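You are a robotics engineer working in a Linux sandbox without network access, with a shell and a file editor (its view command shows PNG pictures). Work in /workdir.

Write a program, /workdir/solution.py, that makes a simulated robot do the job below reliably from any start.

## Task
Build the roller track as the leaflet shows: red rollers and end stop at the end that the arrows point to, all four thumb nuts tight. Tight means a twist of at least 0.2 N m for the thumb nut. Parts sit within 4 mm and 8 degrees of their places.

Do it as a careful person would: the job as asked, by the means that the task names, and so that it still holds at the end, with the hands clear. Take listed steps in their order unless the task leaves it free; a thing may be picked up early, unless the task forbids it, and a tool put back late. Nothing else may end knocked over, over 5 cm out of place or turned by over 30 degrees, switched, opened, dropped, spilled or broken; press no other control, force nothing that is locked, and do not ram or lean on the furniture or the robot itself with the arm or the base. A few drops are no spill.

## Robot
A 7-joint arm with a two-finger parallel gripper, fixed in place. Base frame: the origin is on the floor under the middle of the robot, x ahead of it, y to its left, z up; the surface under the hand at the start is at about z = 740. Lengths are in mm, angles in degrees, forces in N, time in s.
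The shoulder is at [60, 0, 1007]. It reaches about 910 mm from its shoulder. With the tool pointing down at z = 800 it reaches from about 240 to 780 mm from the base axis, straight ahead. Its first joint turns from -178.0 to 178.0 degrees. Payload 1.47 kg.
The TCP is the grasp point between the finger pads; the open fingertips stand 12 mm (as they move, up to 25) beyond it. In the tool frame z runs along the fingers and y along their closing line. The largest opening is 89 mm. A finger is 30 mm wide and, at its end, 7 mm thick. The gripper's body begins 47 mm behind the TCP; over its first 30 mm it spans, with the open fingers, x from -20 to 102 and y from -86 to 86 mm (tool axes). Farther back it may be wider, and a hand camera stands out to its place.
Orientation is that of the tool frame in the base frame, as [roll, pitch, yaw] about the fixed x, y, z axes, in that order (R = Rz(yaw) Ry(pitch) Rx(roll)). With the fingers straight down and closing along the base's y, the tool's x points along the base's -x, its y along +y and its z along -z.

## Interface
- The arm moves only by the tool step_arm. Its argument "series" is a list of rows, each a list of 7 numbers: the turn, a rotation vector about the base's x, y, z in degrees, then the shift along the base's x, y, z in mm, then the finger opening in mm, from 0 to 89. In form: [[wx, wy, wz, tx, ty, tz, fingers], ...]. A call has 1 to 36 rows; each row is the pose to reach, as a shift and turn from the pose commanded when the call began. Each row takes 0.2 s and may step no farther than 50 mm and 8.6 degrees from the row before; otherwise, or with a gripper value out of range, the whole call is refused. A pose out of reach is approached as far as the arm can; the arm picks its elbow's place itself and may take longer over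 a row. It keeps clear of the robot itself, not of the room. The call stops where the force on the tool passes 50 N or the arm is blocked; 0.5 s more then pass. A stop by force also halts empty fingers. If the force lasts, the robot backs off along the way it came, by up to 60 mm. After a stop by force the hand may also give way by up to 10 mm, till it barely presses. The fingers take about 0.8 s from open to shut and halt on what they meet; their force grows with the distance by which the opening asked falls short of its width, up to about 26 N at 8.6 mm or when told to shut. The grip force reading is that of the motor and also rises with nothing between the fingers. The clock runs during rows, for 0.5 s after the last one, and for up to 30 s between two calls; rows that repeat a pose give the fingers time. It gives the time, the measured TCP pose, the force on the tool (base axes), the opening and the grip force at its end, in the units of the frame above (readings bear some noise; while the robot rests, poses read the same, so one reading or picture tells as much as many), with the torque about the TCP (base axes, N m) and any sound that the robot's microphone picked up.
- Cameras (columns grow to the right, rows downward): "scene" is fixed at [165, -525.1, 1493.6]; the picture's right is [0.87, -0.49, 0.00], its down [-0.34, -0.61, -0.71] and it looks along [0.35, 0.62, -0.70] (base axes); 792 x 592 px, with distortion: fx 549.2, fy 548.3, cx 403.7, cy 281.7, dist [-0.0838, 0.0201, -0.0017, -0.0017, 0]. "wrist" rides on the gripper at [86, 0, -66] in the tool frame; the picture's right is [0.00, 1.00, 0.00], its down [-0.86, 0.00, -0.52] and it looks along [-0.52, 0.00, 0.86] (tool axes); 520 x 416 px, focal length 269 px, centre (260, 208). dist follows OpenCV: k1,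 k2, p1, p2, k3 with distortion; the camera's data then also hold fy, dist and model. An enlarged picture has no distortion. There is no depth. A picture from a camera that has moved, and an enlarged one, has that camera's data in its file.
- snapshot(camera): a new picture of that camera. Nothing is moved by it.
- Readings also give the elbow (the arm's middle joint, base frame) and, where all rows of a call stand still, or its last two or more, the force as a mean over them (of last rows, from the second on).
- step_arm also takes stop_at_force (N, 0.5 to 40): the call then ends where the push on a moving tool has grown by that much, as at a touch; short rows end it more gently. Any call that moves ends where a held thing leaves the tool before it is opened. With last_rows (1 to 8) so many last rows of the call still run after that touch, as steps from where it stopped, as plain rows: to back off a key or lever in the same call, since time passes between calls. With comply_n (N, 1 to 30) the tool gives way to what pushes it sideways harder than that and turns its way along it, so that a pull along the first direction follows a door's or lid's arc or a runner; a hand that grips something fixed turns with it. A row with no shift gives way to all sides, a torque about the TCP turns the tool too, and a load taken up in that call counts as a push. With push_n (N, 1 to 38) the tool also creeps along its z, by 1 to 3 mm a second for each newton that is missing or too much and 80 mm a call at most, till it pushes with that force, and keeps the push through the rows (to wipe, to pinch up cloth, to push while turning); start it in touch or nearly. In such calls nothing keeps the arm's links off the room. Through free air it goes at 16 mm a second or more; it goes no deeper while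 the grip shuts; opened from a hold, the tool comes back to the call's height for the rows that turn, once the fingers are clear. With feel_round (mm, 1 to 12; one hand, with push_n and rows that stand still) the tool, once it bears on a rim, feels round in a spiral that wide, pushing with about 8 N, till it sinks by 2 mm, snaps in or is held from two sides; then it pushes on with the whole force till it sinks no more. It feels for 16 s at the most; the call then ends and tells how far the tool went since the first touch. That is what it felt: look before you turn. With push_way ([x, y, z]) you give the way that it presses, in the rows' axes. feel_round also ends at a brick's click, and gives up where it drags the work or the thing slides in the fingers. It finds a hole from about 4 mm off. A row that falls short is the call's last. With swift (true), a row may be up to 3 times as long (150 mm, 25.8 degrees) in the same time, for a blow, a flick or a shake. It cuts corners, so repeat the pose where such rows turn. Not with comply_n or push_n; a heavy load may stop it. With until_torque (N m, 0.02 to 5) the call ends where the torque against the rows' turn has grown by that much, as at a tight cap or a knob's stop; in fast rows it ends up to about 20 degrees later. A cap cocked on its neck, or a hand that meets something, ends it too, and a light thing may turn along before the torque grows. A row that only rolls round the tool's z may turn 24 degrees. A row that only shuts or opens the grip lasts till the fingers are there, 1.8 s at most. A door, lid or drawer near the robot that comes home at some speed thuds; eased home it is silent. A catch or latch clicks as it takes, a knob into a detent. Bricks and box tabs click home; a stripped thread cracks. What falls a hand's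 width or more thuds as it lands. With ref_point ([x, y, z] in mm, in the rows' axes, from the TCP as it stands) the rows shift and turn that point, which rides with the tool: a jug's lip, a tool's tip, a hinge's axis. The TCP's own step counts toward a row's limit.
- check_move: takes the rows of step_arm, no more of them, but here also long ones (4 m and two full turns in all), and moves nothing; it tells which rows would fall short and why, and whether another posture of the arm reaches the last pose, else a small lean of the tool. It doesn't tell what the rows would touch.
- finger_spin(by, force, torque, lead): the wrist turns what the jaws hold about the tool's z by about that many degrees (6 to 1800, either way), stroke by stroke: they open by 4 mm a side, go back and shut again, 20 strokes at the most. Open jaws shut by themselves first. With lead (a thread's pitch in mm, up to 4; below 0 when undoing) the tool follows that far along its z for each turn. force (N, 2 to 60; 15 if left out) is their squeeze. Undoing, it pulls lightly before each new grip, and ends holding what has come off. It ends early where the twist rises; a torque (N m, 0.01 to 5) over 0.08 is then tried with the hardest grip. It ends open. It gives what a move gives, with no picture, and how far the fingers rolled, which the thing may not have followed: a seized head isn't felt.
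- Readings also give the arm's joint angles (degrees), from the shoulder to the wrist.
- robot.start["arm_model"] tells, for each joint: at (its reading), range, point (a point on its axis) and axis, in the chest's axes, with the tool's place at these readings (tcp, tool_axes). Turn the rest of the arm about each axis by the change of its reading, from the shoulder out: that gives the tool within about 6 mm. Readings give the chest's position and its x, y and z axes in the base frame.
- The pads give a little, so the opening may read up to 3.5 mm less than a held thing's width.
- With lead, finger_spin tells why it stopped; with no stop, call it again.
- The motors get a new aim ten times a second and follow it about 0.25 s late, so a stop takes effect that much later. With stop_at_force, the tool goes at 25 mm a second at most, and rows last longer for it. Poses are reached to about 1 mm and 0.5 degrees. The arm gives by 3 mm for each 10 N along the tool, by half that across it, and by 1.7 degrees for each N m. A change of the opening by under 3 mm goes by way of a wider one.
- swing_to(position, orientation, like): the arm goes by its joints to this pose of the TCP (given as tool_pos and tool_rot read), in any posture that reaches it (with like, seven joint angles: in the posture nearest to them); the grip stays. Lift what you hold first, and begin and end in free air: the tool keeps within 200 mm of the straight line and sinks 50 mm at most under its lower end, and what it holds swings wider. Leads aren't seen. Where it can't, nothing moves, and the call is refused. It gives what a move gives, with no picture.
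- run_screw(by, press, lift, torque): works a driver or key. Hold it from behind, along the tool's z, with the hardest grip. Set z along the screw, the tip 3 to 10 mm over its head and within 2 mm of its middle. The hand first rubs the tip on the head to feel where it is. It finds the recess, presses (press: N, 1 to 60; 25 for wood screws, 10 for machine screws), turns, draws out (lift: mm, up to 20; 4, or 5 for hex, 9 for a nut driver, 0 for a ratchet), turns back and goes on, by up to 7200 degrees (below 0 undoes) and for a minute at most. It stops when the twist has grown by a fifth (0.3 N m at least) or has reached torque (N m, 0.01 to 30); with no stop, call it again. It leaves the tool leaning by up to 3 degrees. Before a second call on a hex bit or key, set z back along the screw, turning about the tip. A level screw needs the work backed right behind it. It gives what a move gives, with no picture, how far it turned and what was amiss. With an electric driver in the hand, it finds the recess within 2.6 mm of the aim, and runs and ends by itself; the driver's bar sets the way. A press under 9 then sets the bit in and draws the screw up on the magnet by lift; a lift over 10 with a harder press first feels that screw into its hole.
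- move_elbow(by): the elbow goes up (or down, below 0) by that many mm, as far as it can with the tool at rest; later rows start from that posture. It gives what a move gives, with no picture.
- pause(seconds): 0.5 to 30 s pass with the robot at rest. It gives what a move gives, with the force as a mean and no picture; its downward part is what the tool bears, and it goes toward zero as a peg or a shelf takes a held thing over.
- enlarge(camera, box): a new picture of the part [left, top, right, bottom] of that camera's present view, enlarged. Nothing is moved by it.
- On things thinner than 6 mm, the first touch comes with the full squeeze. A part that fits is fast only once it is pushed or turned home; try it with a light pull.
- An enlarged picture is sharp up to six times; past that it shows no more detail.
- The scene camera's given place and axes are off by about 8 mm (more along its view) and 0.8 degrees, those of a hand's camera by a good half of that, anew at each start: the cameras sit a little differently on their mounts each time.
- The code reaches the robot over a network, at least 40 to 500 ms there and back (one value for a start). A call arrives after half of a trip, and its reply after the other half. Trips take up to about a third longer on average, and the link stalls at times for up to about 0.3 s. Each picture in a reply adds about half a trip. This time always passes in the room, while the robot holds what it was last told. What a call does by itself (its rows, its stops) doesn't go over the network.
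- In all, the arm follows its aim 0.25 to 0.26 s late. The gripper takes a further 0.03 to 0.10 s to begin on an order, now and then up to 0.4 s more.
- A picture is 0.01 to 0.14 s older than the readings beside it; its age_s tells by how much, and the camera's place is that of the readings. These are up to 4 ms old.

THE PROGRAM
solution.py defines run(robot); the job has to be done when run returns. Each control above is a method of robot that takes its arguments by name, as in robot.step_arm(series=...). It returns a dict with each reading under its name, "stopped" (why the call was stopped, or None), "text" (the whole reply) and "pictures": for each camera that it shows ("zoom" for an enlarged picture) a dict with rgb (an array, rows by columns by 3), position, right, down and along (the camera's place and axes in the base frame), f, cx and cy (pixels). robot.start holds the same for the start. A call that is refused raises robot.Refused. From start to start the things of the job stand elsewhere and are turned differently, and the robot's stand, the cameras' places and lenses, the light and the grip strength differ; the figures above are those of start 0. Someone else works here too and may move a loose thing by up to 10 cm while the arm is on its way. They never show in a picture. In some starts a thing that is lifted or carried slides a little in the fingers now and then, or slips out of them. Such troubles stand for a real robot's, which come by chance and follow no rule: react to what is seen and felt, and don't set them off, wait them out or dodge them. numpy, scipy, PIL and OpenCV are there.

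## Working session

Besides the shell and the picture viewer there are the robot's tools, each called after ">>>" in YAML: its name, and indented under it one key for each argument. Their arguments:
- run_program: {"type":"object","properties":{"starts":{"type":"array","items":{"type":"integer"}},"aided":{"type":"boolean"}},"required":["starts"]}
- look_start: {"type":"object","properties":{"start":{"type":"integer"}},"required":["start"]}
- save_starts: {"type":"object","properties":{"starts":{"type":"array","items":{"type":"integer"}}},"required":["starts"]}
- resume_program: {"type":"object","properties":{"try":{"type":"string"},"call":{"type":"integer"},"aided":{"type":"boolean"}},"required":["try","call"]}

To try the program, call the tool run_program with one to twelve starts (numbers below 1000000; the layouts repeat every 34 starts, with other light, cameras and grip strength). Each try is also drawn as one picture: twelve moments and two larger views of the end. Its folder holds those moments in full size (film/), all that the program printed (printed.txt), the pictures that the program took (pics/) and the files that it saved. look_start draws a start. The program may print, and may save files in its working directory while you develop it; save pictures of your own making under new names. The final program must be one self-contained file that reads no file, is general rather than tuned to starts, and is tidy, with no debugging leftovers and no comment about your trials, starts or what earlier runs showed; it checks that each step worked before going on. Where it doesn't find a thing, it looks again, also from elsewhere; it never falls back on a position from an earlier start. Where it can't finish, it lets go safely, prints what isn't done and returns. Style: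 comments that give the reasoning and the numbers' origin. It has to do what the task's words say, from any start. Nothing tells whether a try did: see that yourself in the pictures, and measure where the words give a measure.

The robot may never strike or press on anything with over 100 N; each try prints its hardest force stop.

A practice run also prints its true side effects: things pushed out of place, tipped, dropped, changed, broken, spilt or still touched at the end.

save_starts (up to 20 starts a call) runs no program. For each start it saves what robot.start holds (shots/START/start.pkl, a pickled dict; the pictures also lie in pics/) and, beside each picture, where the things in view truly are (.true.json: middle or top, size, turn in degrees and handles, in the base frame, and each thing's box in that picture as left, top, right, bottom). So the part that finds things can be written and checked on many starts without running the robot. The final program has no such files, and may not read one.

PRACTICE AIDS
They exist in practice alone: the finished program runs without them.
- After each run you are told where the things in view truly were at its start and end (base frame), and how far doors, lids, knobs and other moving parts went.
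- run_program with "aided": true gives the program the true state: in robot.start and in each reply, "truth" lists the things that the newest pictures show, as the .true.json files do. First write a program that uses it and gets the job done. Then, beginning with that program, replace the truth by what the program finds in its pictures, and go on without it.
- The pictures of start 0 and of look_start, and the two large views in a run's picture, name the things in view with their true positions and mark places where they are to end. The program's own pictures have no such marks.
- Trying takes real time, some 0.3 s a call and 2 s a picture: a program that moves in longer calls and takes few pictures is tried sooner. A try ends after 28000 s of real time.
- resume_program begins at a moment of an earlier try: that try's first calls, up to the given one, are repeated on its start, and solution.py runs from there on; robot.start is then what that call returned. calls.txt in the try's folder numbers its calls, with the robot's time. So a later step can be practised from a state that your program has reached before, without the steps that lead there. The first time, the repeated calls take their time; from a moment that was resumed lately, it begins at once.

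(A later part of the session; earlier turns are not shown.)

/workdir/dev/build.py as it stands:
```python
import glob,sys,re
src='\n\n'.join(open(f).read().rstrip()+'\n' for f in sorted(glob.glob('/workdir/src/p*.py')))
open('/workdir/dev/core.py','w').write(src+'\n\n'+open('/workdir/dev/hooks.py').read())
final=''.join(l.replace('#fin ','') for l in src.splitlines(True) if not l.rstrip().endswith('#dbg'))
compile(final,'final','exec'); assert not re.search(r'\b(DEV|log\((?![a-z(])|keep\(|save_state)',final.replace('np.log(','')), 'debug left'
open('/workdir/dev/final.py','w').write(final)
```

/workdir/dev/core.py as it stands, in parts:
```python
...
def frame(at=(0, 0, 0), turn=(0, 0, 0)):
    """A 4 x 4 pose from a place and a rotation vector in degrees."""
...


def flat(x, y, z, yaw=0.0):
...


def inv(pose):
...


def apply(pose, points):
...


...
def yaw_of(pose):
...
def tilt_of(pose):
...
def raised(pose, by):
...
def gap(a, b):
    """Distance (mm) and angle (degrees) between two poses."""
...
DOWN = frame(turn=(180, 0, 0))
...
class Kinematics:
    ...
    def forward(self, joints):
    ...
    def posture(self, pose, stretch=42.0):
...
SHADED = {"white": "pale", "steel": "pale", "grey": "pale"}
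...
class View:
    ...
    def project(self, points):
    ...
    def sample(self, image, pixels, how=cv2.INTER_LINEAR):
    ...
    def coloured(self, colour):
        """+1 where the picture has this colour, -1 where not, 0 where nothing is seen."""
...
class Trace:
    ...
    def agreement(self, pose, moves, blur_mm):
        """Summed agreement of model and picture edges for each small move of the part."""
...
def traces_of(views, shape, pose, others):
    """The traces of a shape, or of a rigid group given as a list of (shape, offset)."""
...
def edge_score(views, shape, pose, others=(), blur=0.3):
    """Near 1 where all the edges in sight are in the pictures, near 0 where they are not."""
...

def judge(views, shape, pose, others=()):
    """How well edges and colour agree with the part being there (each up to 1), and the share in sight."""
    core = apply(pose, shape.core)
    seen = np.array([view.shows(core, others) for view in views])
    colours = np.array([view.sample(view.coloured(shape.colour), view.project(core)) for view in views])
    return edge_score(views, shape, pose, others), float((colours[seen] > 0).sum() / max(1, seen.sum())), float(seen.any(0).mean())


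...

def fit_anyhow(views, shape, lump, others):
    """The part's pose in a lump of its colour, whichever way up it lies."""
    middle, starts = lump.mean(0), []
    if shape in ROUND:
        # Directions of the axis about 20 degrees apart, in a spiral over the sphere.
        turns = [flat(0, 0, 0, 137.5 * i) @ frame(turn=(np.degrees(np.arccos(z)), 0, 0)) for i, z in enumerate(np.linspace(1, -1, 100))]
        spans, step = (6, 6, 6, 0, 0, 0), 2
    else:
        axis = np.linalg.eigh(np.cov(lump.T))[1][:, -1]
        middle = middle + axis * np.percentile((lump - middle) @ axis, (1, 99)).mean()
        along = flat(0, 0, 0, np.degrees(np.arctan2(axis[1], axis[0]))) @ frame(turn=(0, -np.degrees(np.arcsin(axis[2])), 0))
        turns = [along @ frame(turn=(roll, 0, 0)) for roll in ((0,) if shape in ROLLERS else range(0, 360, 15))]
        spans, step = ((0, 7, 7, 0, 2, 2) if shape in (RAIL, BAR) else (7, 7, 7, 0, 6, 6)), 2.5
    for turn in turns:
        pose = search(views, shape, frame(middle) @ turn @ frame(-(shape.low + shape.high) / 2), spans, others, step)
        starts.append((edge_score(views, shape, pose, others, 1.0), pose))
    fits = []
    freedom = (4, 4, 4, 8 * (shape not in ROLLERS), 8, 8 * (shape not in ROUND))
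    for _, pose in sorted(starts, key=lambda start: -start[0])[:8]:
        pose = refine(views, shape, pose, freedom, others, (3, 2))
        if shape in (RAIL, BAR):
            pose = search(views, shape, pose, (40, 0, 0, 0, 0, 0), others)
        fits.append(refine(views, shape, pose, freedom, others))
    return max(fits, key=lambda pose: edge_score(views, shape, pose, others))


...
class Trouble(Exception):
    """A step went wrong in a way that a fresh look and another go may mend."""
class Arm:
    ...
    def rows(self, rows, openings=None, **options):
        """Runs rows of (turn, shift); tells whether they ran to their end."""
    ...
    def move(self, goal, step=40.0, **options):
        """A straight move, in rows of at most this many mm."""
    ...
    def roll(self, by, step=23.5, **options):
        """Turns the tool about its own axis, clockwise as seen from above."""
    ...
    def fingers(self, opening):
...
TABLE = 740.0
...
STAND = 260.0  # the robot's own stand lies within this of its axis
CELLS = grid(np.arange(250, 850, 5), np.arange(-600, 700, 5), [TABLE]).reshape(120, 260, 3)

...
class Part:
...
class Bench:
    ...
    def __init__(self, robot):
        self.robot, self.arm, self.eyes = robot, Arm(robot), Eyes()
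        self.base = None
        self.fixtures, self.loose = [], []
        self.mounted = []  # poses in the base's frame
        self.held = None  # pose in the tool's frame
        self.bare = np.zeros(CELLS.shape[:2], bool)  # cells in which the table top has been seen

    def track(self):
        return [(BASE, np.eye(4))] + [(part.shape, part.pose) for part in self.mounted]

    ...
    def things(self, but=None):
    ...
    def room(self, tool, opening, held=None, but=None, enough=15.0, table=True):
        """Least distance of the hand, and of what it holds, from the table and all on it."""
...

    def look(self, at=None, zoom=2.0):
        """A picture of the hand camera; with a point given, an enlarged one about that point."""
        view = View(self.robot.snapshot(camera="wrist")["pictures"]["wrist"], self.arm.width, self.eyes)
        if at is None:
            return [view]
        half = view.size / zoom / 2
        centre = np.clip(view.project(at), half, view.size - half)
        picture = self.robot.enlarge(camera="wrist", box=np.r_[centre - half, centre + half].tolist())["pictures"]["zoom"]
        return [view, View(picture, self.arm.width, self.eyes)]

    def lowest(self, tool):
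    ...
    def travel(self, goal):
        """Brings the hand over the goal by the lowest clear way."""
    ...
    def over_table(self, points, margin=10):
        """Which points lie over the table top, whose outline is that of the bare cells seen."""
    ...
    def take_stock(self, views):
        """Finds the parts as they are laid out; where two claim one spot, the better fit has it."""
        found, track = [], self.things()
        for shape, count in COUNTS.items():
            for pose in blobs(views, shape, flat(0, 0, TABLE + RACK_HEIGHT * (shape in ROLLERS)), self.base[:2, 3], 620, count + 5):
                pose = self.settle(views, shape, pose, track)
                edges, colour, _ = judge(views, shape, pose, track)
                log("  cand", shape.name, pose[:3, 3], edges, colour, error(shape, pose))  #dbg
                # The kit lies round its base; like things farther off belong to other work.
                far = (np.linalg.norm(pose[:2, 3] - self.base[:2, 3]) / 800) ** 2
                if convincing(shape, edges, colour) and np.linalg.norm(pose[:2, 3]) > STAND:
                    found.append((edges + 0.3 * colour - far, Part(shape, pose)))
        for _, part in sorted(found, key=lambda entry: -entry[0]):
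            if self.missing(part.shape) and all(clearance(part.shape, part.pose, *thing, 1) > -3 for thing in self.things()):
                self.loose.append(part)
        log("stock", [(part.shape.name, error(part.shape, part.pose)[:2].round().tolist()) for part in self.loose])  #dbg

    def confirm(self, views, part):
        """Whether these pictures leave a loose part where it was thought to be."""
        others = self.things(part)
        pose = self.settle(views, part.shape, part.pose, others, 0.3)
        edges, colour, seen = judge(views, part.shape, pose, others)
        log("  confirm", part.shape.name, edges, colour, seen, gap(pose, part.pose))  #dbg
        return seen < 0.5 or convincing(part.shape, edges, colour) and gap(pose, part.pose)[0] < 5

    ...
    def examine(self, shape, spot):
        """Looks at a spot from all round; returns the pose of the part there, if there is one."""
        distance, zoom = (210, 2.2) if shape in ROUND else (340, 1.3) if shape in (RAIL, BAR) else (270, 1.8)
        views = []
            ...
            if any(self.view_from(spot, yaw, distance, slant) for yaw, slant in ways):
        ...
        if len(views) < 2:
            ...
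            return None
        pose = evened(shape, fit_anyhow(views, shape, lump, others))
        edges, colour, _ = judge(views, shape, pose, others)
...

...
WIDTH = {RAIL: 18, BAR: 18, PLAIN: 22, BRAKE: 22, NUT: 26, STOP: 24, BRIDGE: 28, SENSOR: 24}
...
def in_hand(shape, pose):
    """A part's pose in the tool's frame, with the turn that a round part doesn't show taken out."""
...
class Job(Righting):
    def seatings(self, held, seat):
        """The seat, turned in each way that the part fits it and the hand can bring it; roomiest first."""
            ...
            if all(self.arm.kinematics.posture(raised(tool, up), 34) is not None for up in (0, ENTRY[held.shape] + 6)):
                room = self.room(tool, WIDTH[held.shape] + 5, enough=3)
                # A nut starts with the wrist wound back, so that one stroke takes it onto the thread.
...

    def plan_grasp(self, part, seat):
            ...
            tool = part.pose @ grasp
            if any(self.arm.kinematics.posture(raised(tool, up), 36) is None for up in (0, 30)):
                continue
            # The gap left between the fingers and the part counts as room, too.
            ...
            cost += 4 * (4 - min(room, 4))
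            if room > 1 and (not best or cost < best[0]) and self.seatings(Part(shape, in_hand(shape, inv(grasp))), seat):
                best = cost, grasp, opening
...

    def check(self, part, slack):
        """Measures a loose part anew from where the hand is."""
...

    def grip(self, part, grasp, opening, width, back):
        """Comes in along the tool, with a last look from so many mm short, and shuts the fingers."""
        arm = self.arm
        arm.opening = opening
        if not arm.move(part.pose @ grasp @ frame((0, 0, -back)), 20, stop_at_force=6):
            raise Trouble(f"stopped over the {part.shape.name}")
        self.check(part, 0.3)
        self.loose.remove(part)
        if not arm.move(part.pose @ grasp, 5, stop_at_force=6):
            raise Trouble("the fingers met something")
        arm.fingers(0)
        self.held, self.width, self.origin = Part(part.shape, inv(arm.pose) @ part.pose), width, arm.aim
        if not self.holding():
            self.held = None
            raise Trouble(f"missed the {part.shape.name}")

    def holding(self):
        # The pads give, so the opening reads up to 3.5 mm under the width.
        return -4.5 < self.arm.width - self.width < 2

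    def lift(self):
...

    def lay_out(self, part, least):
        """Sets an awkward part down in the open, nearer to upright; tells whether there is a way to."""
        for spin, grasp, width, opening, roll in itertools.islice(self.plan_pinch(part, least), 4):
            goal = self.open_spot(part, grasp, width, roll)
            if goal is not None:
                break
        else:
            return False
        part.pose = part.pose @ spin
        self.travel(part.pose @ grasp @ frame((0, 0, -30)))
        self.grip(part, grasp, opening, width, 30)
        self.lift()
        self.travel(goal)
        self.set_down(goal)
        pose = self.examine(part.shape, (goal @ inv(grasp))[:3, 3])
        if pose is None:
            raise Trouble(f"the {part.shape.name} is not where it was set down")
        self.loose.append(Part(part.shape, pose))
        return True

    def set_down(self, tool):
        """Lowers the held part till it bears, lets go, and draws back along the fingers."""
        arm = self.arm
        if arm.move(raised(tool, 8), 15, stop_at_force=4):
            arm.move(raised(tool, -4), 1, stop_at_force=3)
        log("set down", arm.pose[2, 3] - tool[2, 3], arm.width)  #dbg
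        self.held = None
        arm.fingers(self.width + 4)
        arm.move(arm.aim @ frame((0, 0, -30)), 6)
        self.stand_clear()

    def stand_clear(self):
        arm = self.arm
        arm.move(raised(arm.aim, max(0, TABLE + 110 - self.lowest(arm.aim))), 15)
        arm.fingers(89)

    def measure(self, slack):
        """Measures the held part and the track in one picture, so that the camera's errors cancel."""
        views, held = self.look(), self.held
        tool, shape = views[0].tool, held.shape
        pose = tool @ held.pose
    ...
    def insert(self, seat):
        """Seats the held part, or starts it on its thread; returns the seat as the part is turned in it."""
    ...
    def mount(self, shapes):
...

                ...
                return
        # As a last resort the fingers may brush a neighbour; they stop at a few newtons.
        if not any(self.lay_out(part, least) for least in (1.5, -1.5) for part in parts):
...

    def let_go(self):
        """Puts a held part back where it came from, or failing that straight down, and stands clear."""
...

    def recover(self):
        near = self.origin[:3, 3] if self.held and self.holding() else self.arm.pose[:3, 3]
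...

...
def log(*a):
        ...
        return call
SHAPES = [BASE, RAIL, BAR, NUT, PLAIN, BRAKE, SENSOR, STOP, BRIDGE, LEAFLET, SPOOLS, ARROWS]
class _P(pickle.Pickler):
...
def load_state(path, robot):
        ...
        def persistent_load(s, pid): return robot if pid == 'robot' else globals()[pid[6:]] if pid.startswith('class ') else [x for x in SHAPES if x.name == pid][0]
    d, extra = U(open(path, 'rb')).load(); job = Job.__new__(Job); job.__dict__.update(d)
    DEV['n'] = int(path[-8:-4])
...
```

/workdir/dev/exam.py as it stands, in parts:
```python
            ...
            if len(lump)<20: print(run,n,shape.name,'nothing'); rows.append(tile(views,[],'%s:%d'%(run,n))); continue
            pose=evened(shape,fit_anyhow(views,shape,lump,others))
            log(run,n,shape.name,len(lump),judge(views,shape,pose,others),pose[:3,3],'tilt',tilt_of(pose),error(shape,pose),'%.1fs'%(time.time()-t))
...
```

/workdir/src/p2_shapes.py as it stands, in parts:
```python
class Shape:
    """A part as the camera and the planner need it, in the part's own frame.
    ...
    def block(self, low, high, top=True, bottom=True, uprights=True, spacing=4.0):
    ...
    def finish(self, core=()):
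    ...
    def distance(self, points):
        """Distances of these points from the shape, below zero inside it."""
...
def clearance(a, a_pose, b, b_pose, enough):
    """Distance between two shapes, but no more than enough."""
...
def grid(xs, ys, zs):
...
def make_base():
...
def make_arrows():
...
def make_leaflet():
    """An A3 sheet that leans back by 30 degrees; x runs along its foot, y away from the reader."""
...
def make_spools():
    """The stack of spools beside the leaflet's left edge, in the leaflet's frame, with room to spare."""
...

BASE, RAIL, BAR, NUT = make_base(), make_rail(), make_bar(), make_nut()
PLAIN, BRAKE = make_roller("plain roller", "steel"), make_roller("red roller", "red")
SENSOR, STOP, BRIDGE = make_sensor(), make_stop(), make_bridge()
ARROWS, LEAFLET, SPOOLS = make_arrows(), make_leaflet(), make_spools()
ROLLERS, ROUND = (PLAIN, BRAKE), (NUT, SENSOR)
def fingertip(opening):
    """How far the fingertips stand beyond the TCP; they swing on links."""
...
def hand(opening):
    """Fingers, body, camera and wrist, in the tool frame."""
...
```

```bash
cd /workdir; cat > src/p6_right.py <<'E'
# Where a part can be pinched when it lies any way up: a box in its frame, and the axis across it.
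ROLLER_PINCHES = [((-25, -11, -1), (25, 11, 1), 1), ((-36, -6, 4), (36, 6, 10), 0)]
PINCHES = {
    RAIL: [((-12, -9, 0), (12, 9, 30), 1), ((-12, -9, 0), (12, 9, 30), 2)],
    BAR: [((-30, -9, 0), (30, 9, 16), 1), ((-30, -9, 0), (30, 9, 16), 2)],
    STOP: [((-28, -12, 3), (28, 12, 17), 1), ((-28, -10, 0), (28, 10, 20), 2)],
    BRIDGE: [((-30, -14, 40), (30, 14, 50), 1), ((-30, -14, 40), (30, 14, 50), 2),
             ((38, -14, 0), (56, 14, 40), 0), ((38, -14, 0), (56, 14, 40), 1)],
    NUT: [((-13, -1, 6), (13, 1, 16), 0), ((-8, -8, 0), (8, 8, 16), 2)],
    SENSOR: [((-12, -1, 10), (12, 1, 30), 0)],
    PLAIN: ROLLER_PINCHES,
    BRAKE: ROLLER_PINCHES,
}
# Height of the centre of mass, from the parts' volumes.
BALANCE = {RAIL: 14.3, BAR: 8.2, STOP: 10, BRIDGE: 31, NUT: 9.7, SENSOR: 17.5, PLAIN: 0, BRAKE: 0}
# Leaning farther than this, the finger links and the wrist come down on the table.
MOST_LEAN = 53
ROLLS = np.arange(-180, 180, 3)
UPWARD = np.c_[np.zeros(len(ROLLS)), np.sin(np.radians(ROLLS)), np.cos(np.radians(ROLLS))]
SIDEWAYS = np.cross(UPWARD, (1, 0, 0))

# A way to hold a part and set it down: the tool in the part's frame, the width between the pads,
# and the part's roll about its x when it is let go.
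Pinch = collections.namedtuple("Pinch", "cost grasp width roll")


def topples(shape):
    """For each roll at which a part may be let go, the roll at which it comes to rest."""
    heights = -((shape.hull - (0, 0, BALANCE[shape])) @ UPWARD.T).min(0)
    index = np.arange(len(ROLLS))
    step = np.argmin([np.roll(heights, 1), heights - 1e-6, np.roll(heights, -1)], 0) - 1
    downhill = (index + step) % len(index)
    for _ in ROLLS:
        index = downhill[index]
    return ROLLS[index]


def slanted_pinches():
    """Pinches that stand a rail up from its side.

    The rail tips at 32 degrees from upright, and the hand can only bring it to 37. So the hand
    starts from a slant of 15 the other way: one pad on the edge of the rail's foot, the other's
    tip on its teeth, 3.5 mm over the table. Friction holds that, at 26 degrees to the face.
    """
    for up, yaw, offset in itertools.product((-1, 1), (0, 180), (0, -12, 12, -24, 24)):
        slant = frame(turn=(up * 75, 0, 0))
        tip, edge = np.array([offset, -5.5 * up, 30]), np.array([offset, 9 * up, 0])
        width = up * (edge - tip) @ slant[:3, 1] * -1
        grasp = frame(tip) @ slant @ frame((0, -up * width / 2, -fingertip(width)), (0, 0, yaw))
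        yield Pinch(abs(offset) / 12, grasp, round(width), up * 30)


@functools.lru_cache(maxsize=None)
def pinches(shape):
    """The cost is low where the part ends nearly upright, has little way to fall, and is held well."""
    rest = ROLLS if shape in ROLLERS else topples(shape)
    fall = np.abs((ROLLS - rest + 180) % 360 - 180)
    # The roll at release is taken to be uncertain by 9 degrees.
    worst = np.max([np.abs(np.roll(rest, shift)) for shift in range(-3, 4)], 0) * (shape not in ROLLERS)
    floor = (shape.hull @ UPWARD.T).min(0)
    ways = list(slanted_pinches()) if shape is RAIL else []
    for (low, high, axis), side, angle in itertools.product(PINCHES[shape], (-1, 1), range(0, 360, 10)):
        middle, width = np.add(low, high) / 2, high[axis] - low[axis]
        face = grid(*[[middle[i]] if i == axis else np.arange(low[i], high[i] + 1) for i in range(3)])
        across, other = side * np.eye(3)[axis], np.eye(3)[axis - 1]
        jaws = frame(middle)
        jaws[:3, :3] = np.c_[np.cross(across, other), across, other]
        jaws = jaws @ frame(turn=(0, angle, 0))
        sideways, _, deep = apply(inv(jaws), face).T
        corners = np.vstack([grid(*zip(*block)) for block in hand(width + 3).blocks])
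        lean = np.degrees(np.arccos((-UPWARD @ jaws[:3, 2]).clip(-1, 1)))
        # With one pad on top, drawing the hand back rolls a well-covered part on by 15 degrees.
        onward = 5 * np.sign(SIDEWAYS @ jaws[:3, 2]).astype(int) * (np.abs(UPWARD @ across) > 0.6)
        for bite, offset in itertools.product((5, 7, 9, 11, 14), range(-20, 21, 4)):
            tip = deep.min() + bite
            pressed = (np.abs(sideways - offset) < 14.5) & (deep <= tip)
            if pressed.sum() < 12:
                continue
            depth, spread = tip - deep[pressed].min(), np.sqrt(face[pressed].var(0).sum())
            grasp = jaws @ frame((offset, 0, tip - fingertip(width)))
            clear = (apply(grasp, corners) @ UPWARD.T).min(0) - floor
            ends = (np.arange(len(ROLLS)) + onward * (depth >= 8 and shape is not RAIL)) % len(ROLLS)
            costs = (worst + fall)[ends] / 10 + lean / 25 - clear.clip(max=3) / 3
            costs[(clear < 0) | (lean > MOST_LEAN)] = np.inf
            if depth >= 4 and np.isfinite(costs.min()):
                lever = np.linalg.norm(face[pressed].mean(0) - (0, 0, BALANCE[shape]))
                hold = min(depth, 9) / 3 + min(spread, 5) / 2 - lever / 20
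                ways.append(Pinch(costs.min() - hold, grasp, width, ROLLS[costs.argmin()]))
    return ways


def cells_under(points):
    index = ((points - CELLS[0, 0])[..., :2] / CELL).round().astype(int)
    return tuple(np.moveaxis(index.clip(0, np.array(CELLS.shape[:2]) - 1), -1, 0))


class Righting(Bench):
    """Plans how to take a part that lies awkwardly, and where to set it down, nearer to upright."""

    def reaches(self, tool, stretch):
        """Whether the arm gets there with its wrist, a ball of 60 mm about the sixth joint, in free air."""
        joints = self.arm.kinematics.posture(tool, stretch)
        if joints is None:
            return False
        wrist = self.arm.kinematics.forward(joints)[2][5:6]
        distances = [shape.distance(apply(inv(pose), wrist))[0] for shape, pose in self.things() + self.fixtures]
        return min(distances + [wrist[0, 2] - TABLE]) > 75

    def plan_pinch(self, part, least):
        """Pinches that leave the fingers at least so much room, best first: (spin, pinch, opening)."""
        shape, options = part.shape, []
        axis = np.eye(3)[0 if shape in ROLLERS else 2]
        for angle in range(0, 360, 15) if shape in ROLLERS + ROUND else (0, 180):
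            spin = frame(turn=axis * angle)
            up = (part.pose @ spin)[2, :3]
            for pinch in pinches(shape):
                lean = np.degrees(np.arccos(np.clip(-up @ pinch.grasp[:3, 2], -1, 1)))
                if lean < MOST_LEAN:
                    options.append((pinch.cost + lean / 25 + self.tried[shape, pinch.width, abs(pinch.roll)], spin, pinch))
        for cost, spin, pinch in sorted(options, key=lambda option: option[0]):
            tool = part.pose @ spin @ pinch.grasp
            if apply(tool, hand(pinch.width + 4).hull)[:, 2].min() < TABLE + 0.5 or self.spurned(tool):
                continue
            way_in = [tool @ frame((0, 0, -back)) for back in (0, 15, 30)]
            for opening in (pinch.width + 10, pinch.width + 6, pinch.width + 3):
                if (clearance(hand(opening), pinch.grasp, shape, np.eye(4), 2) > 0.9
                        and all(self.room(pose, opening, but=part, enough=3, table=False) > least for pose in way_in)):
                    if self.reaches(tool, 36) and self.reaches(raised(way_in[-1], 30), 36):
                        log("pinch", cost, pinch.width, opening, "roll", pinch.roll, "->", topples(shape)[ROLLS == pinch.roll], "lean", 180 - tilt_of(tool), pinch.grasp[:3, 3])  #dbg
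                        yield spin, pinch, opening
                    break

    def landscape(self, but):
        """How high things stand in each cell, and which cells are well inside the table's edge."""
        heights, known = np.zeros(self.bare.shape), np.zeros(self.bare.shape, np.uint8)
        for shape, pose in self.things() + self.fixtures:
            for piece in shape.pieces:
                points = apply(pose, piece)
                outline = cv2.convexHull(np.int32(cells_under(points)[::-1]).T)
                patch = cv2.fillConvexPoly(np.zeros_like(known), outline, 1)
                known |= patch
                if pose is not but.pose:
                    heights = np.maximum(heights, patch * (points[:, 2].max() - TABLE))
        # Known things hide a strip of the table. Anything else that is not table counts as 60 mm high.
        explained = ndimage.binary_closing(self.bare | ndimage.binary_dilation(known, iterations=4))
        table = self.over_table(CELLS.reshape(-1, 3), -15).reshape(self.bare.shape)
        heights[table & ~explained] = 60
        return heights, table

    def open_spot(self, part, pinch):
        """The tool's pose to set a part down in the open: on the table, or a long one on the base's plate."""
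        shape, opening = part.shape, pinch.width + 3
        lying = frame(turn=(pinch.roll, 0, 0))
        lying = raised(lying, -apply(lying, shape.hull)[:, 2].min())
        body = np.unique((apply(lying, shape.hull) / 8).round() * (8, 8, 0), axis=0)
        palm = apply(lying @ pinch.grasp, hand(opening).hull)[::3]
        heights, table = self.landscape(part)
        tall, options = ndimage.maximum_filter(heights, 3), []
        for level in (0, PLATE_TOP) if shape in (RAIL, BAR) else (0,):
            spare = CELL * ndimage.distance_transform_edt(table & (heights < level + 2))
            even = ndimage.binary_erosion(table & (np.abs(heights - level) < 2), iterations=5)
            middles = CELLS[::2, ::2][even[::2, ::2]] + (0, 0, level)
            for yaw in yaw_of(self.base) + np.arange(0, 360, 15):
                turn = flat(0, 0, 0, yaw)
                under = cells_under(middles[:, None] + apply(turn, body))
                margins = spare[under].min(1)
                fits = (margins >= 15) & ((heights[under] > level - 2).mean(1) > 0.8)
                spots, margins = middles[fits], margins[fits]
                clear = (tall[cells_under(spots[:, None] + apply(turn, palm))] < level + (palm[:, 2] - 6).clip(2)).all(1)
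                reach = np.linalg.norm(spots[:, :2], axis=1)
                # Parts are easiest to take at about 520 mm from the robot's axis, with the fingers
                # pointing away from it; and they need room to topple or roll.
                outward = spots[:, :2] @ (turn @ lying @ pinch.grasp)[:2, 2] / reach
                costs = np.abs(reach - 520) / 80 - 2 * outward - margins.clip(max=60) / 12
                options += [(cost, flat(*spot, yaw)) for cost, spot in zip(costs[clear], spots[clear])]
        for _, place in sorted(options, key=lambda option: option[0])[:400]:
            tool = place @ lying @ pinch.grasp
            if (self.reaches(tool, 45) and self.reaches(raised(tool, 90), 45)
                    and self.room(raised(tool, 8), opening, but=part, enough=6) >= 6):
                log("spot", place[:3, 3], yaw_of(place), "lean", 180 - tilt_of(tool), len(options))  #dbg
                return tool
        return None

    def plan_drag(self, part):
        """Where to press on a part's top, and the shift that takes it best clear of its neighbours."""
        points = apply(part.pose, part.shape.hull)
        middle = apply(part.pose, (part.shape.low + part.shape.high) / 2)
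        central = np.linalg.norm((points - middle)[:, :2], axis=1) < 30
        if not central.any():
            return None
        heights, table = self.landscape(part)
        spare = CELL * ndimage.distance_transform_edt(table & (heights < points[:, 2].min() - TABLE + 4))
        options = []
        for yaw, by in itertools.product(range(0, 360, 30), (12, 24)):
            shift = by * flat(0, 0, 0, yaw)[:3, 0]
            margins = spare[cells_under(points + shift)]
            options.append((min(margins[central].min(), 25) + 10 * (margins > 0).mean() - by / 24, shift))
        shift = max(options, key=lambda option: option[0])[1]
        for yaw in (0, 180, 90, 270):
            tool = flat(*middle[:2], points[central, 2].max() + fingertip(0), yaw_of(part.pose) + yaw) @ DOWN
            if all(self.reaches(pose, 36) and self.room(pose, 0, but=part, enough=2) > 1 for pose in (tool, frame(shift) @ tool)):
                return tool, shift
        return None
E
python3 - <<'E'
import re
def sub(p,a,b):
    s=open(p).read(); assert s.count(a)==1,(p,a,s.count(a)); open(p,'w').write(s.replace(a,b))
def between(p,a,b,new):
    s=open(p).read(); i=s.index(a); j=s.index(b,i); open(p,'w').write(s[:i]+new+s[j:])
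P2,P3,P5,P7=['/workdir/src/'+n for n in('p2_shapes.py','p3_vision.py','p5_bench.py','p7_job.py')]
sub(P2,'''BASE, RAIL, BAR, NUT = make_base()''','''def make_rack():
    """The tray in which the rollers come: a thin floor, and two walls that carry their axles."""
    shape = Shape("roller rack", "black")
    shape.block((-168, -51, 0), (168, 51, 2))
    for y in (-51, 39):
        shape.block((-168, y, 0), (168, y + 12, 24.5))
    return shape.finish()


BASE, RAIL, BAR, NUT = make_base()''')
sub(P2,'ARROWS, LEAFLET, SPOOLS = make_arrows(), make_leaflet(), make_spools()','ARROWS, LEAFLET, SPOOLS, RACK = make_arrows(), make_leaflet(), make_spools(), make_rack()')
sub(P5,'CELLS = grid(np.arange(250, 850, 5), np.arange(-600, 700, 5), [TABLE]).reshape(120, 260, 3)','CELL = 5\nCELLS = grid(np.arange(250, 850, CELL), np.arange(-600, 700, CELL), [TABLE]).reshape(120, 260, 3)')
sub(P5,'''  # cells in which the table top has been seen
''','''  # cells in which the table top has been seen
        self.failed = []  # tool poses at which the fingers got no hold
        self.tried = collections.Counter()  # how often each kind of pinch has been used
''')
sub(P5,'''    def look(self, at=None''','''    def spurned(self, tool):
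        return any(distance < 8 and angle < 12 for distance, angle in (gap(tool, old) for old in self.failed))

    def look(self, at=None''')
sub(P5,'''        log("stock",''','''        self.find_rack()
        log("stock",''')
sub(P5,'''    def confirm(self''','''    def find_rack(self):
        """The rack lies along the row of the rollers."""
        row = np.float32([part.pose[:2, 3] for part in self.loose if part.shape in ROLLERS])
        if len(row) > 4:
            dx, dy, x, y = cv2.fitLine(row, cv2.DIST_L1, 0, 0.01, 0.001).ravel()
            along = (row - (x, y)) @ (dx, dy)
            line = flat(x, y, TABLE, np.degrees(np.arctan2(dy, dx)))
            self.fixtures.append((RACK, line @ flat((along.min() + along.max()) / 2, 0, 0)))

    def confirm(self''')
# vision: evidence and plausibility
sub(P3,'''def judge(views''','''def evidence(views, shape, pose, others):
    """As edge_score, but summed, so that of two good fits the one that explains more edges wins."""
    traces = traces_of(views, shape, pose, others)
    return sum(t.agreement(pose, np.zeros((1, 6)), 0.3)[0] - 0.3 * len(t.points) for t in traces)


def judge(views''')
sub(P3,'''    colours = np.array([view.sample(view.coloured(shape.colour), view.project(core)) for view in views])''','''    colour = SHADED[shape.colour] if shape is BRIDGE and tilt_of(pose) > 10 else shape.colour
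    colours = np.array([view.sample(view.coloured(colour), view.project(core)) for view in views])''')
sub(P3,'def fit_anyhow(views, shape, lump, others):','def fit_anyhow(views, shape, lump, others, floor):')
sub(P3,'''    return max(fits, key=lambda pose: edge_score(views, shape, pose, others))
''','''
    def possible(pose):
        """No part reaches into the table or into another thing."""
        return min([apply(pose, shape.hull)[:, 2].min() - floor] + [clearance(shape, pose, *other, 1) for other in others]) > -4

    log("  fits", [(round(tilt_of(p)), possible(p), round(evidence(views, shape, p, others)), round(edge_score(views, shape, p, others), 2)) for p in fits])  #dbg
    likely = [pose for pose in fits if possible(pose) and edge_score(views, shape, pose, others) > 0.2]
    return max(likely or fits, key=lambda pose: evidence(views, shape, pose, others))
''')
sub(P5,'fit_anyhow(views, shape, lump, others))','fit_anyhow(views, shape, lump, others, TABLE))')
sub('/workdir/dev/exam.py','fit_anyhow(views,shape,lump,others))','fit_anyhow(views,shape,lump,others,TABLE))')
sub('/workdir/dev/hooks.py','SPOOLS, ARROWS]','SPOOLS, ARROWS, RACK]')
sub('/workdir/dev/hooks.py','job.__dict__.update(d)',"job.__dict__.update(dict(failed=[], tried=collections.Counter())); job.__dict__.update(d)")
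# job
sub(P7,'def seatings(self, held, seat):','def seatings(self, held, seat, but=None):')
sub(P7,'room = self.room(tool, WIDTH[held.shape] + 5, enough=3)','room = self.room(tool, WIDTH[held.shape] + 5, but=but, enough=3)')
sub(P7,'self.seatings(Part(shape, in_hand(shape, inv(grasp))), seat):','self.seatings(Part(shape, in_hand(shape, inv(grasp))), seat, part):')
sub(P7,'''            if any(self.arm.kinematics.posture(raised(tool, up), 36) is None for up in (0, 30)):
                continue''','''            if self.spurned(tool) or any(self.arm.kinematics.posture(raised(tool, up), 36) is None for up in (0, 30)):
                continue''')
between(P7,'    def grip(self','    def holding(self)','''    def grip(self, part, grasp, opening, width, back):
        """Comes in along the tool, with a last look from so many mm short, and shuts the fingers."""
        arm = self.arm
        arm.opening = opening
        self.failed.append(part.pose @ grasp)
        if not arm.move(part.pose @ grasp @ frame((0, 0, -back)), 20, stop_at_force=6):
            raise Trouble(f"stopped over the {part.shape.name}")
        self.check(part, 0.3)
        self.loose.remove(part)
        if not arm.move(part.pose @ grasp, 5, stop_at_force=6):
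            raise Trouble("the fingers met something")
        arm.fingers(0)
        self.held, self.width, self.origin = Part(part.shape, inv(arm.pose) @ part.pose), width, arm.aim
        if not self.holding():
            self.held = None
            raise Trouble(f"missed the {part.shape.name}")
        self.failed.pop()

''')
between(P7,'    def lay_out(self','    def stand_clear(self)','''    def lay_out(self, part, least):
        """Sets an awkward part down in the open, nearer to upright; tells whether there is a way to."""
        shape, homeless = part.shape, collections.Counter()
        for spin, pinch, opening in self.plan_pinch(part, least):
            # Many pinches differ by a hair; two of a kind show whether there is a spot for that kind.
            kind = shape, pinch.width, abs(pinch.roll)
            if homeless[kind] < 2:
                goal = self.open_spot(part, pinch)
                if goal is not None:
                    break
                homeless[kind] += 1
            if homeless.total() > 20:
                return False
        else:
            return False
        self.tried[kind] += 1
        part.pose = part.pose @ spin
        self.travel(part.pose @ pinch.grasp @ frame((0, 0, -30)))
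        self.grip(part, pinch.grasp, opening, pinch.width, 30)
        self.lift()
        self.travel(goal)
        self.set_down(goal)
        self.find_again(shape, (goal @ inv(pinch.grasp))[:3, 3])
        return True

    def drag(self, part):
        """Draws a hemmed-in part clear with the shut fingertips; tells whether they can get on its top."""
        arm, plan = self.arm, self.plan_drag(part)
        if not plan:
            return False
        tool, shift = plan
        self.travel(tool)
        self.loose.remove(part)
        arm.opening = 0
        if arm.move(raised(tool, 6), 15, stop_at_force=5) and not arm.move(raised(tool, -5), 1, stop_at_force=3):
            arm.rows([np.r_[0, 0, 0, shift] * share for share in np.linspace(-0.5, 1, 16).clip(0)], push_n=8)
        log("drag", shift, arm.reading["force"])  #dbg
        self.stand_clear()
        self.find_again(part.shape, part.pose[:3, 3] + shift)
        return True

    def find_again(self, shape, spot):
        pose = self.examine(shape, spot)
        if pose is None:
            raise Trouble(f"the {shape.name} is not where it was left")
        self.loose.append(Part(shape, pose))

    def set_down(self, tool):
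        """Lowers the held part till it bears, lets go, and draws back."""
        arm = self.arm
        if arm.move(raised(tool, 8), 15, stop_at_force=4):
            arm.move(raised(tool, -6), 1, stop_at_force=3)
        log("set down", arm.pose[2, 3] - tool[2, 3], arm.width)  #dbg
        self.held = None
        # Where one finger is under the part, the hand rises by as much as opening lowers that finger.
        # It then draws back level, so that the upper pad rolls the part on over its edge.
        slant = abs(arm.aim[2, 1])
        arm.opening = arm.width + 3.5
        arm.rows([(0, 0, 0, 0, 0, 1.5 * slant)])
        if slant > 0.5:
            back = arm.aim[:3, 2] * (-1, -1, 0)
            arm.move(frame(12 * back / np.linalg.norm(back)) @ arm.aim, 2)
        arm.move(arm.aim @ frame((0, 0, -30)), 6)
        self.stand_clear()

''')
between(P7,'        # As a last resort the fingers','    def let_go(self)','''        if any(self.lay_out(part, 1.5) for part in parts):
            return
        # As a last resort, the part is dragged clear, or the fingers may brush a neighbour; they stop
        # at a few newtons. The two take turns.
        resorts = [self.drag, lambda part: self.lay_out(part, -1.5)]
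        self.tried["resorts"] += 1
        if not any(resort(part) for resort in resorts[::1 if self.tried["resorts"] % 3 else -1] for part in parts):
            raise Trouble(f"the {shapes[0].name} can't be taken as it lies")

''')
between(P7,'''            self.held = None
            arm.fingers(int(min(89, arm.width + 8)))''','    def recover(self)','''            # Opening wide could sweep neighbours aside, so the hand backs out first.
            self.held = None
            if not arm.opening:
                arm.fingers(min(89, arm.width + 4))
            if self.lowest(arm.aim) < TABLE + 70:
                arm.move(arm.aim @ frame((0, 0, -25)), 8)
            self.stand_clear()

''')
E
python3 dev/build.py && cat > /tmp/t1.py <<'E'
import sys; sys.path.insert(0,'/workdir/dev')
from core import *
for p in slanted_pinches():
    if p.cost==0:
        lying=frame(turn=(p.roll,0,0)); side=frame(turn=(np.sign(p.roll)*90,0,0))
        print(p.width,p.roll,p.grasp[:3,3],'lean pick',180-tilt_of(side@p.grasp),'rel',180-tilt_of(lying@p.grasp),'clear',apply(side@p.grasp,hand(p.width+4).hull)[:,2].min()+9, apply(lying@p.grasp,hand(p.width+3).hull)[:,2].min()-apply(lying,RAIL.hull)[:,2].min(), clearance(hand(p.width+3),p.grasp,RAIL,np.eye(4),3))
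for sh in (RAIL,BAR,STOP,BRIDGE,NUT,SENSOR,PLAIN):
    t=time.time(); ways=pinches(sh); rest=topples(sh)
    print(sh.name,len(ways),'%.1fs'%(time.time()-t),'rests',sorted(set(rest.tolist()))[:12])
    if sh is PLAIN: continue
    for r in sorted(set(rest.tolist())):
        if r<=0 and r!=-180: continue
        opts=[]
        for a in (range(0,360,15) if sh in ROUND else (0,180)):
            pose=frame(turn=(r,0,0))@flat(0,0,0,a); fl=apply(pose,sh.hull)[:,2].min()
            for p in ways:
                lean=180-tilt_of(pose@p.grasp)
                if lean<MOST_LEAN: opts.append((p.cost+lean/25,lean,pose,fl,p))
        opts.sort(key=lambda o:o[0])
        for c,lean,pose,fl,p in opts:
            if apply(pose@p.grasp,hand(p.width+4).hull)[:,2].min()-fl>0.5 and clearance(hand(p.width+3),p.grasp,sh,np.eye(4),2)>0.9:
                tip=apply(p.grasp,(0,0,fingertip(p.width)))
                log('   from',r,'cost',c,'lean',lean,'w',p.width,'tip',tip,'roll',p.roll,'->',rest[ROLLS==p.roll],'rel lean',180-tilt_of(frame(turn=(p.roll,0,0))@p.grasp)); break
E
python3 /tmp/t1.py
```

```text
25 -30 [  0.   -15.43  11.34] lean pick 15.0 rel 74.99999999999999 clear -5.219557521254297 -25.940861987190907 -3.2453102246778727
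25 -30 [  0.   -15.43  11.34] lean pick 15.0 rel 74.99999999999999 clear -5.219557521254297 -25.940861987190914 -3.2453102246778727
25 30 [ 0.   15.43 11.34] lean pick 15.0 rel 74.99999999999999 clear -5.219557521254297 -25.940861987190907 -3.2453102246778727
25 30 [ 0.   15.43 11.34] lean pick 15.0 rel 74.99999999999999 clear -5.219557521254297 -25.940861987190914 -3.2453102246778727
notched rail 3340 1.7s rests [-180, -90, 0, 90]
   from -180 cost 8.83 lean 0.00 w 18 tip [-0.  0. 14.] roll -129 -> [-90] rel lean 51.00
   from 90 cost 2.61 lean 0.00 w 30 tip [ 0.  5. 15.] roll -90 -> [-90] rel lean 0.00
guide bar 2506 1.8s rests [-180, -90, 0, 90]
   from -180 cost 7.69 lean 0.00 w 18 tip [0. 0. 9.] roll -138 -> [-90] rel lean 42.00
   from 90 cost -0.57 lean 0.00 w 16 tip [0. 0. 8.] roll -51 -> [-90] rel lean 39.00
end stop 2620 1.3s rests [-180, -129, -90, -54, 0, 54, 90, 129]
   from -180 cost 11.60 lean 0.00 w 24 tip [ 0.  0. 17.] roll -180 -> [-180] rel lean 0.00
   from 54 cost 0.39 lean 36.00 w 20 tip [ 0. -1. 10.] roll -48 -> [-54] rel lean 42.00
   from 90 cost -1.05 lean 0.00 w 20 tip [ 0. -1. 10.] roll -48 -> [-54] rel lean 42.00
   from 129 cost 0.51 lean 39.00 w 20 tip [ 0. -1. 10.] roll -48 -> [-54] rel lean 42.00
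sensor bridge 7926 3.0s rests [-180, -90, 0, 90]
   from -180 cost 8.73 lean 50.00 w 18 tip [ 47.   -12.48  19.97] roll -90 -> [-90] rel lean 40.00
   from 90 cost -0.09 lean 40.00 w 18 tip [47.   15.05 16.97] roll 0 -> [0] rel lean 50.00
thumb nut 4214 1.3s rests [-180, -90, -51, 0, 51, 90]
   from -180 cost 10.38 lean 50.00 w 26 tip [ 0.   -8.49  2.46] roll 105 -> [90] rel lean 25.00
   from 51 cost -3.53 lean 11.00 w 26 tip [ 0.   -9.04 12.67] roll 0 -> [0] rel lean 40.00
   from 90 cost -0.61 lean 50.00 w 26 tip [0.   0.15 4.96] roll 21 -> [0] rel lean 19.00
tray sensor 3042 0.6s rests [-180, -90, 0, 90]
   from -180 cost 7.44 lean 50.00 w 24 tip [ 0.    8.06 16.32] roll -111 -> [-90] rel lean 19.00
   from 90 cost -2.36 lean 50.00 w 24 tip [ 0.    2.47 10.49] roll 6 -> [0] rel lean 34.00
plain roller 3796 1.1s rests [-180, -159, -141, -120, -99, -81, -60, -39, -21, 0, 21, 39]
```

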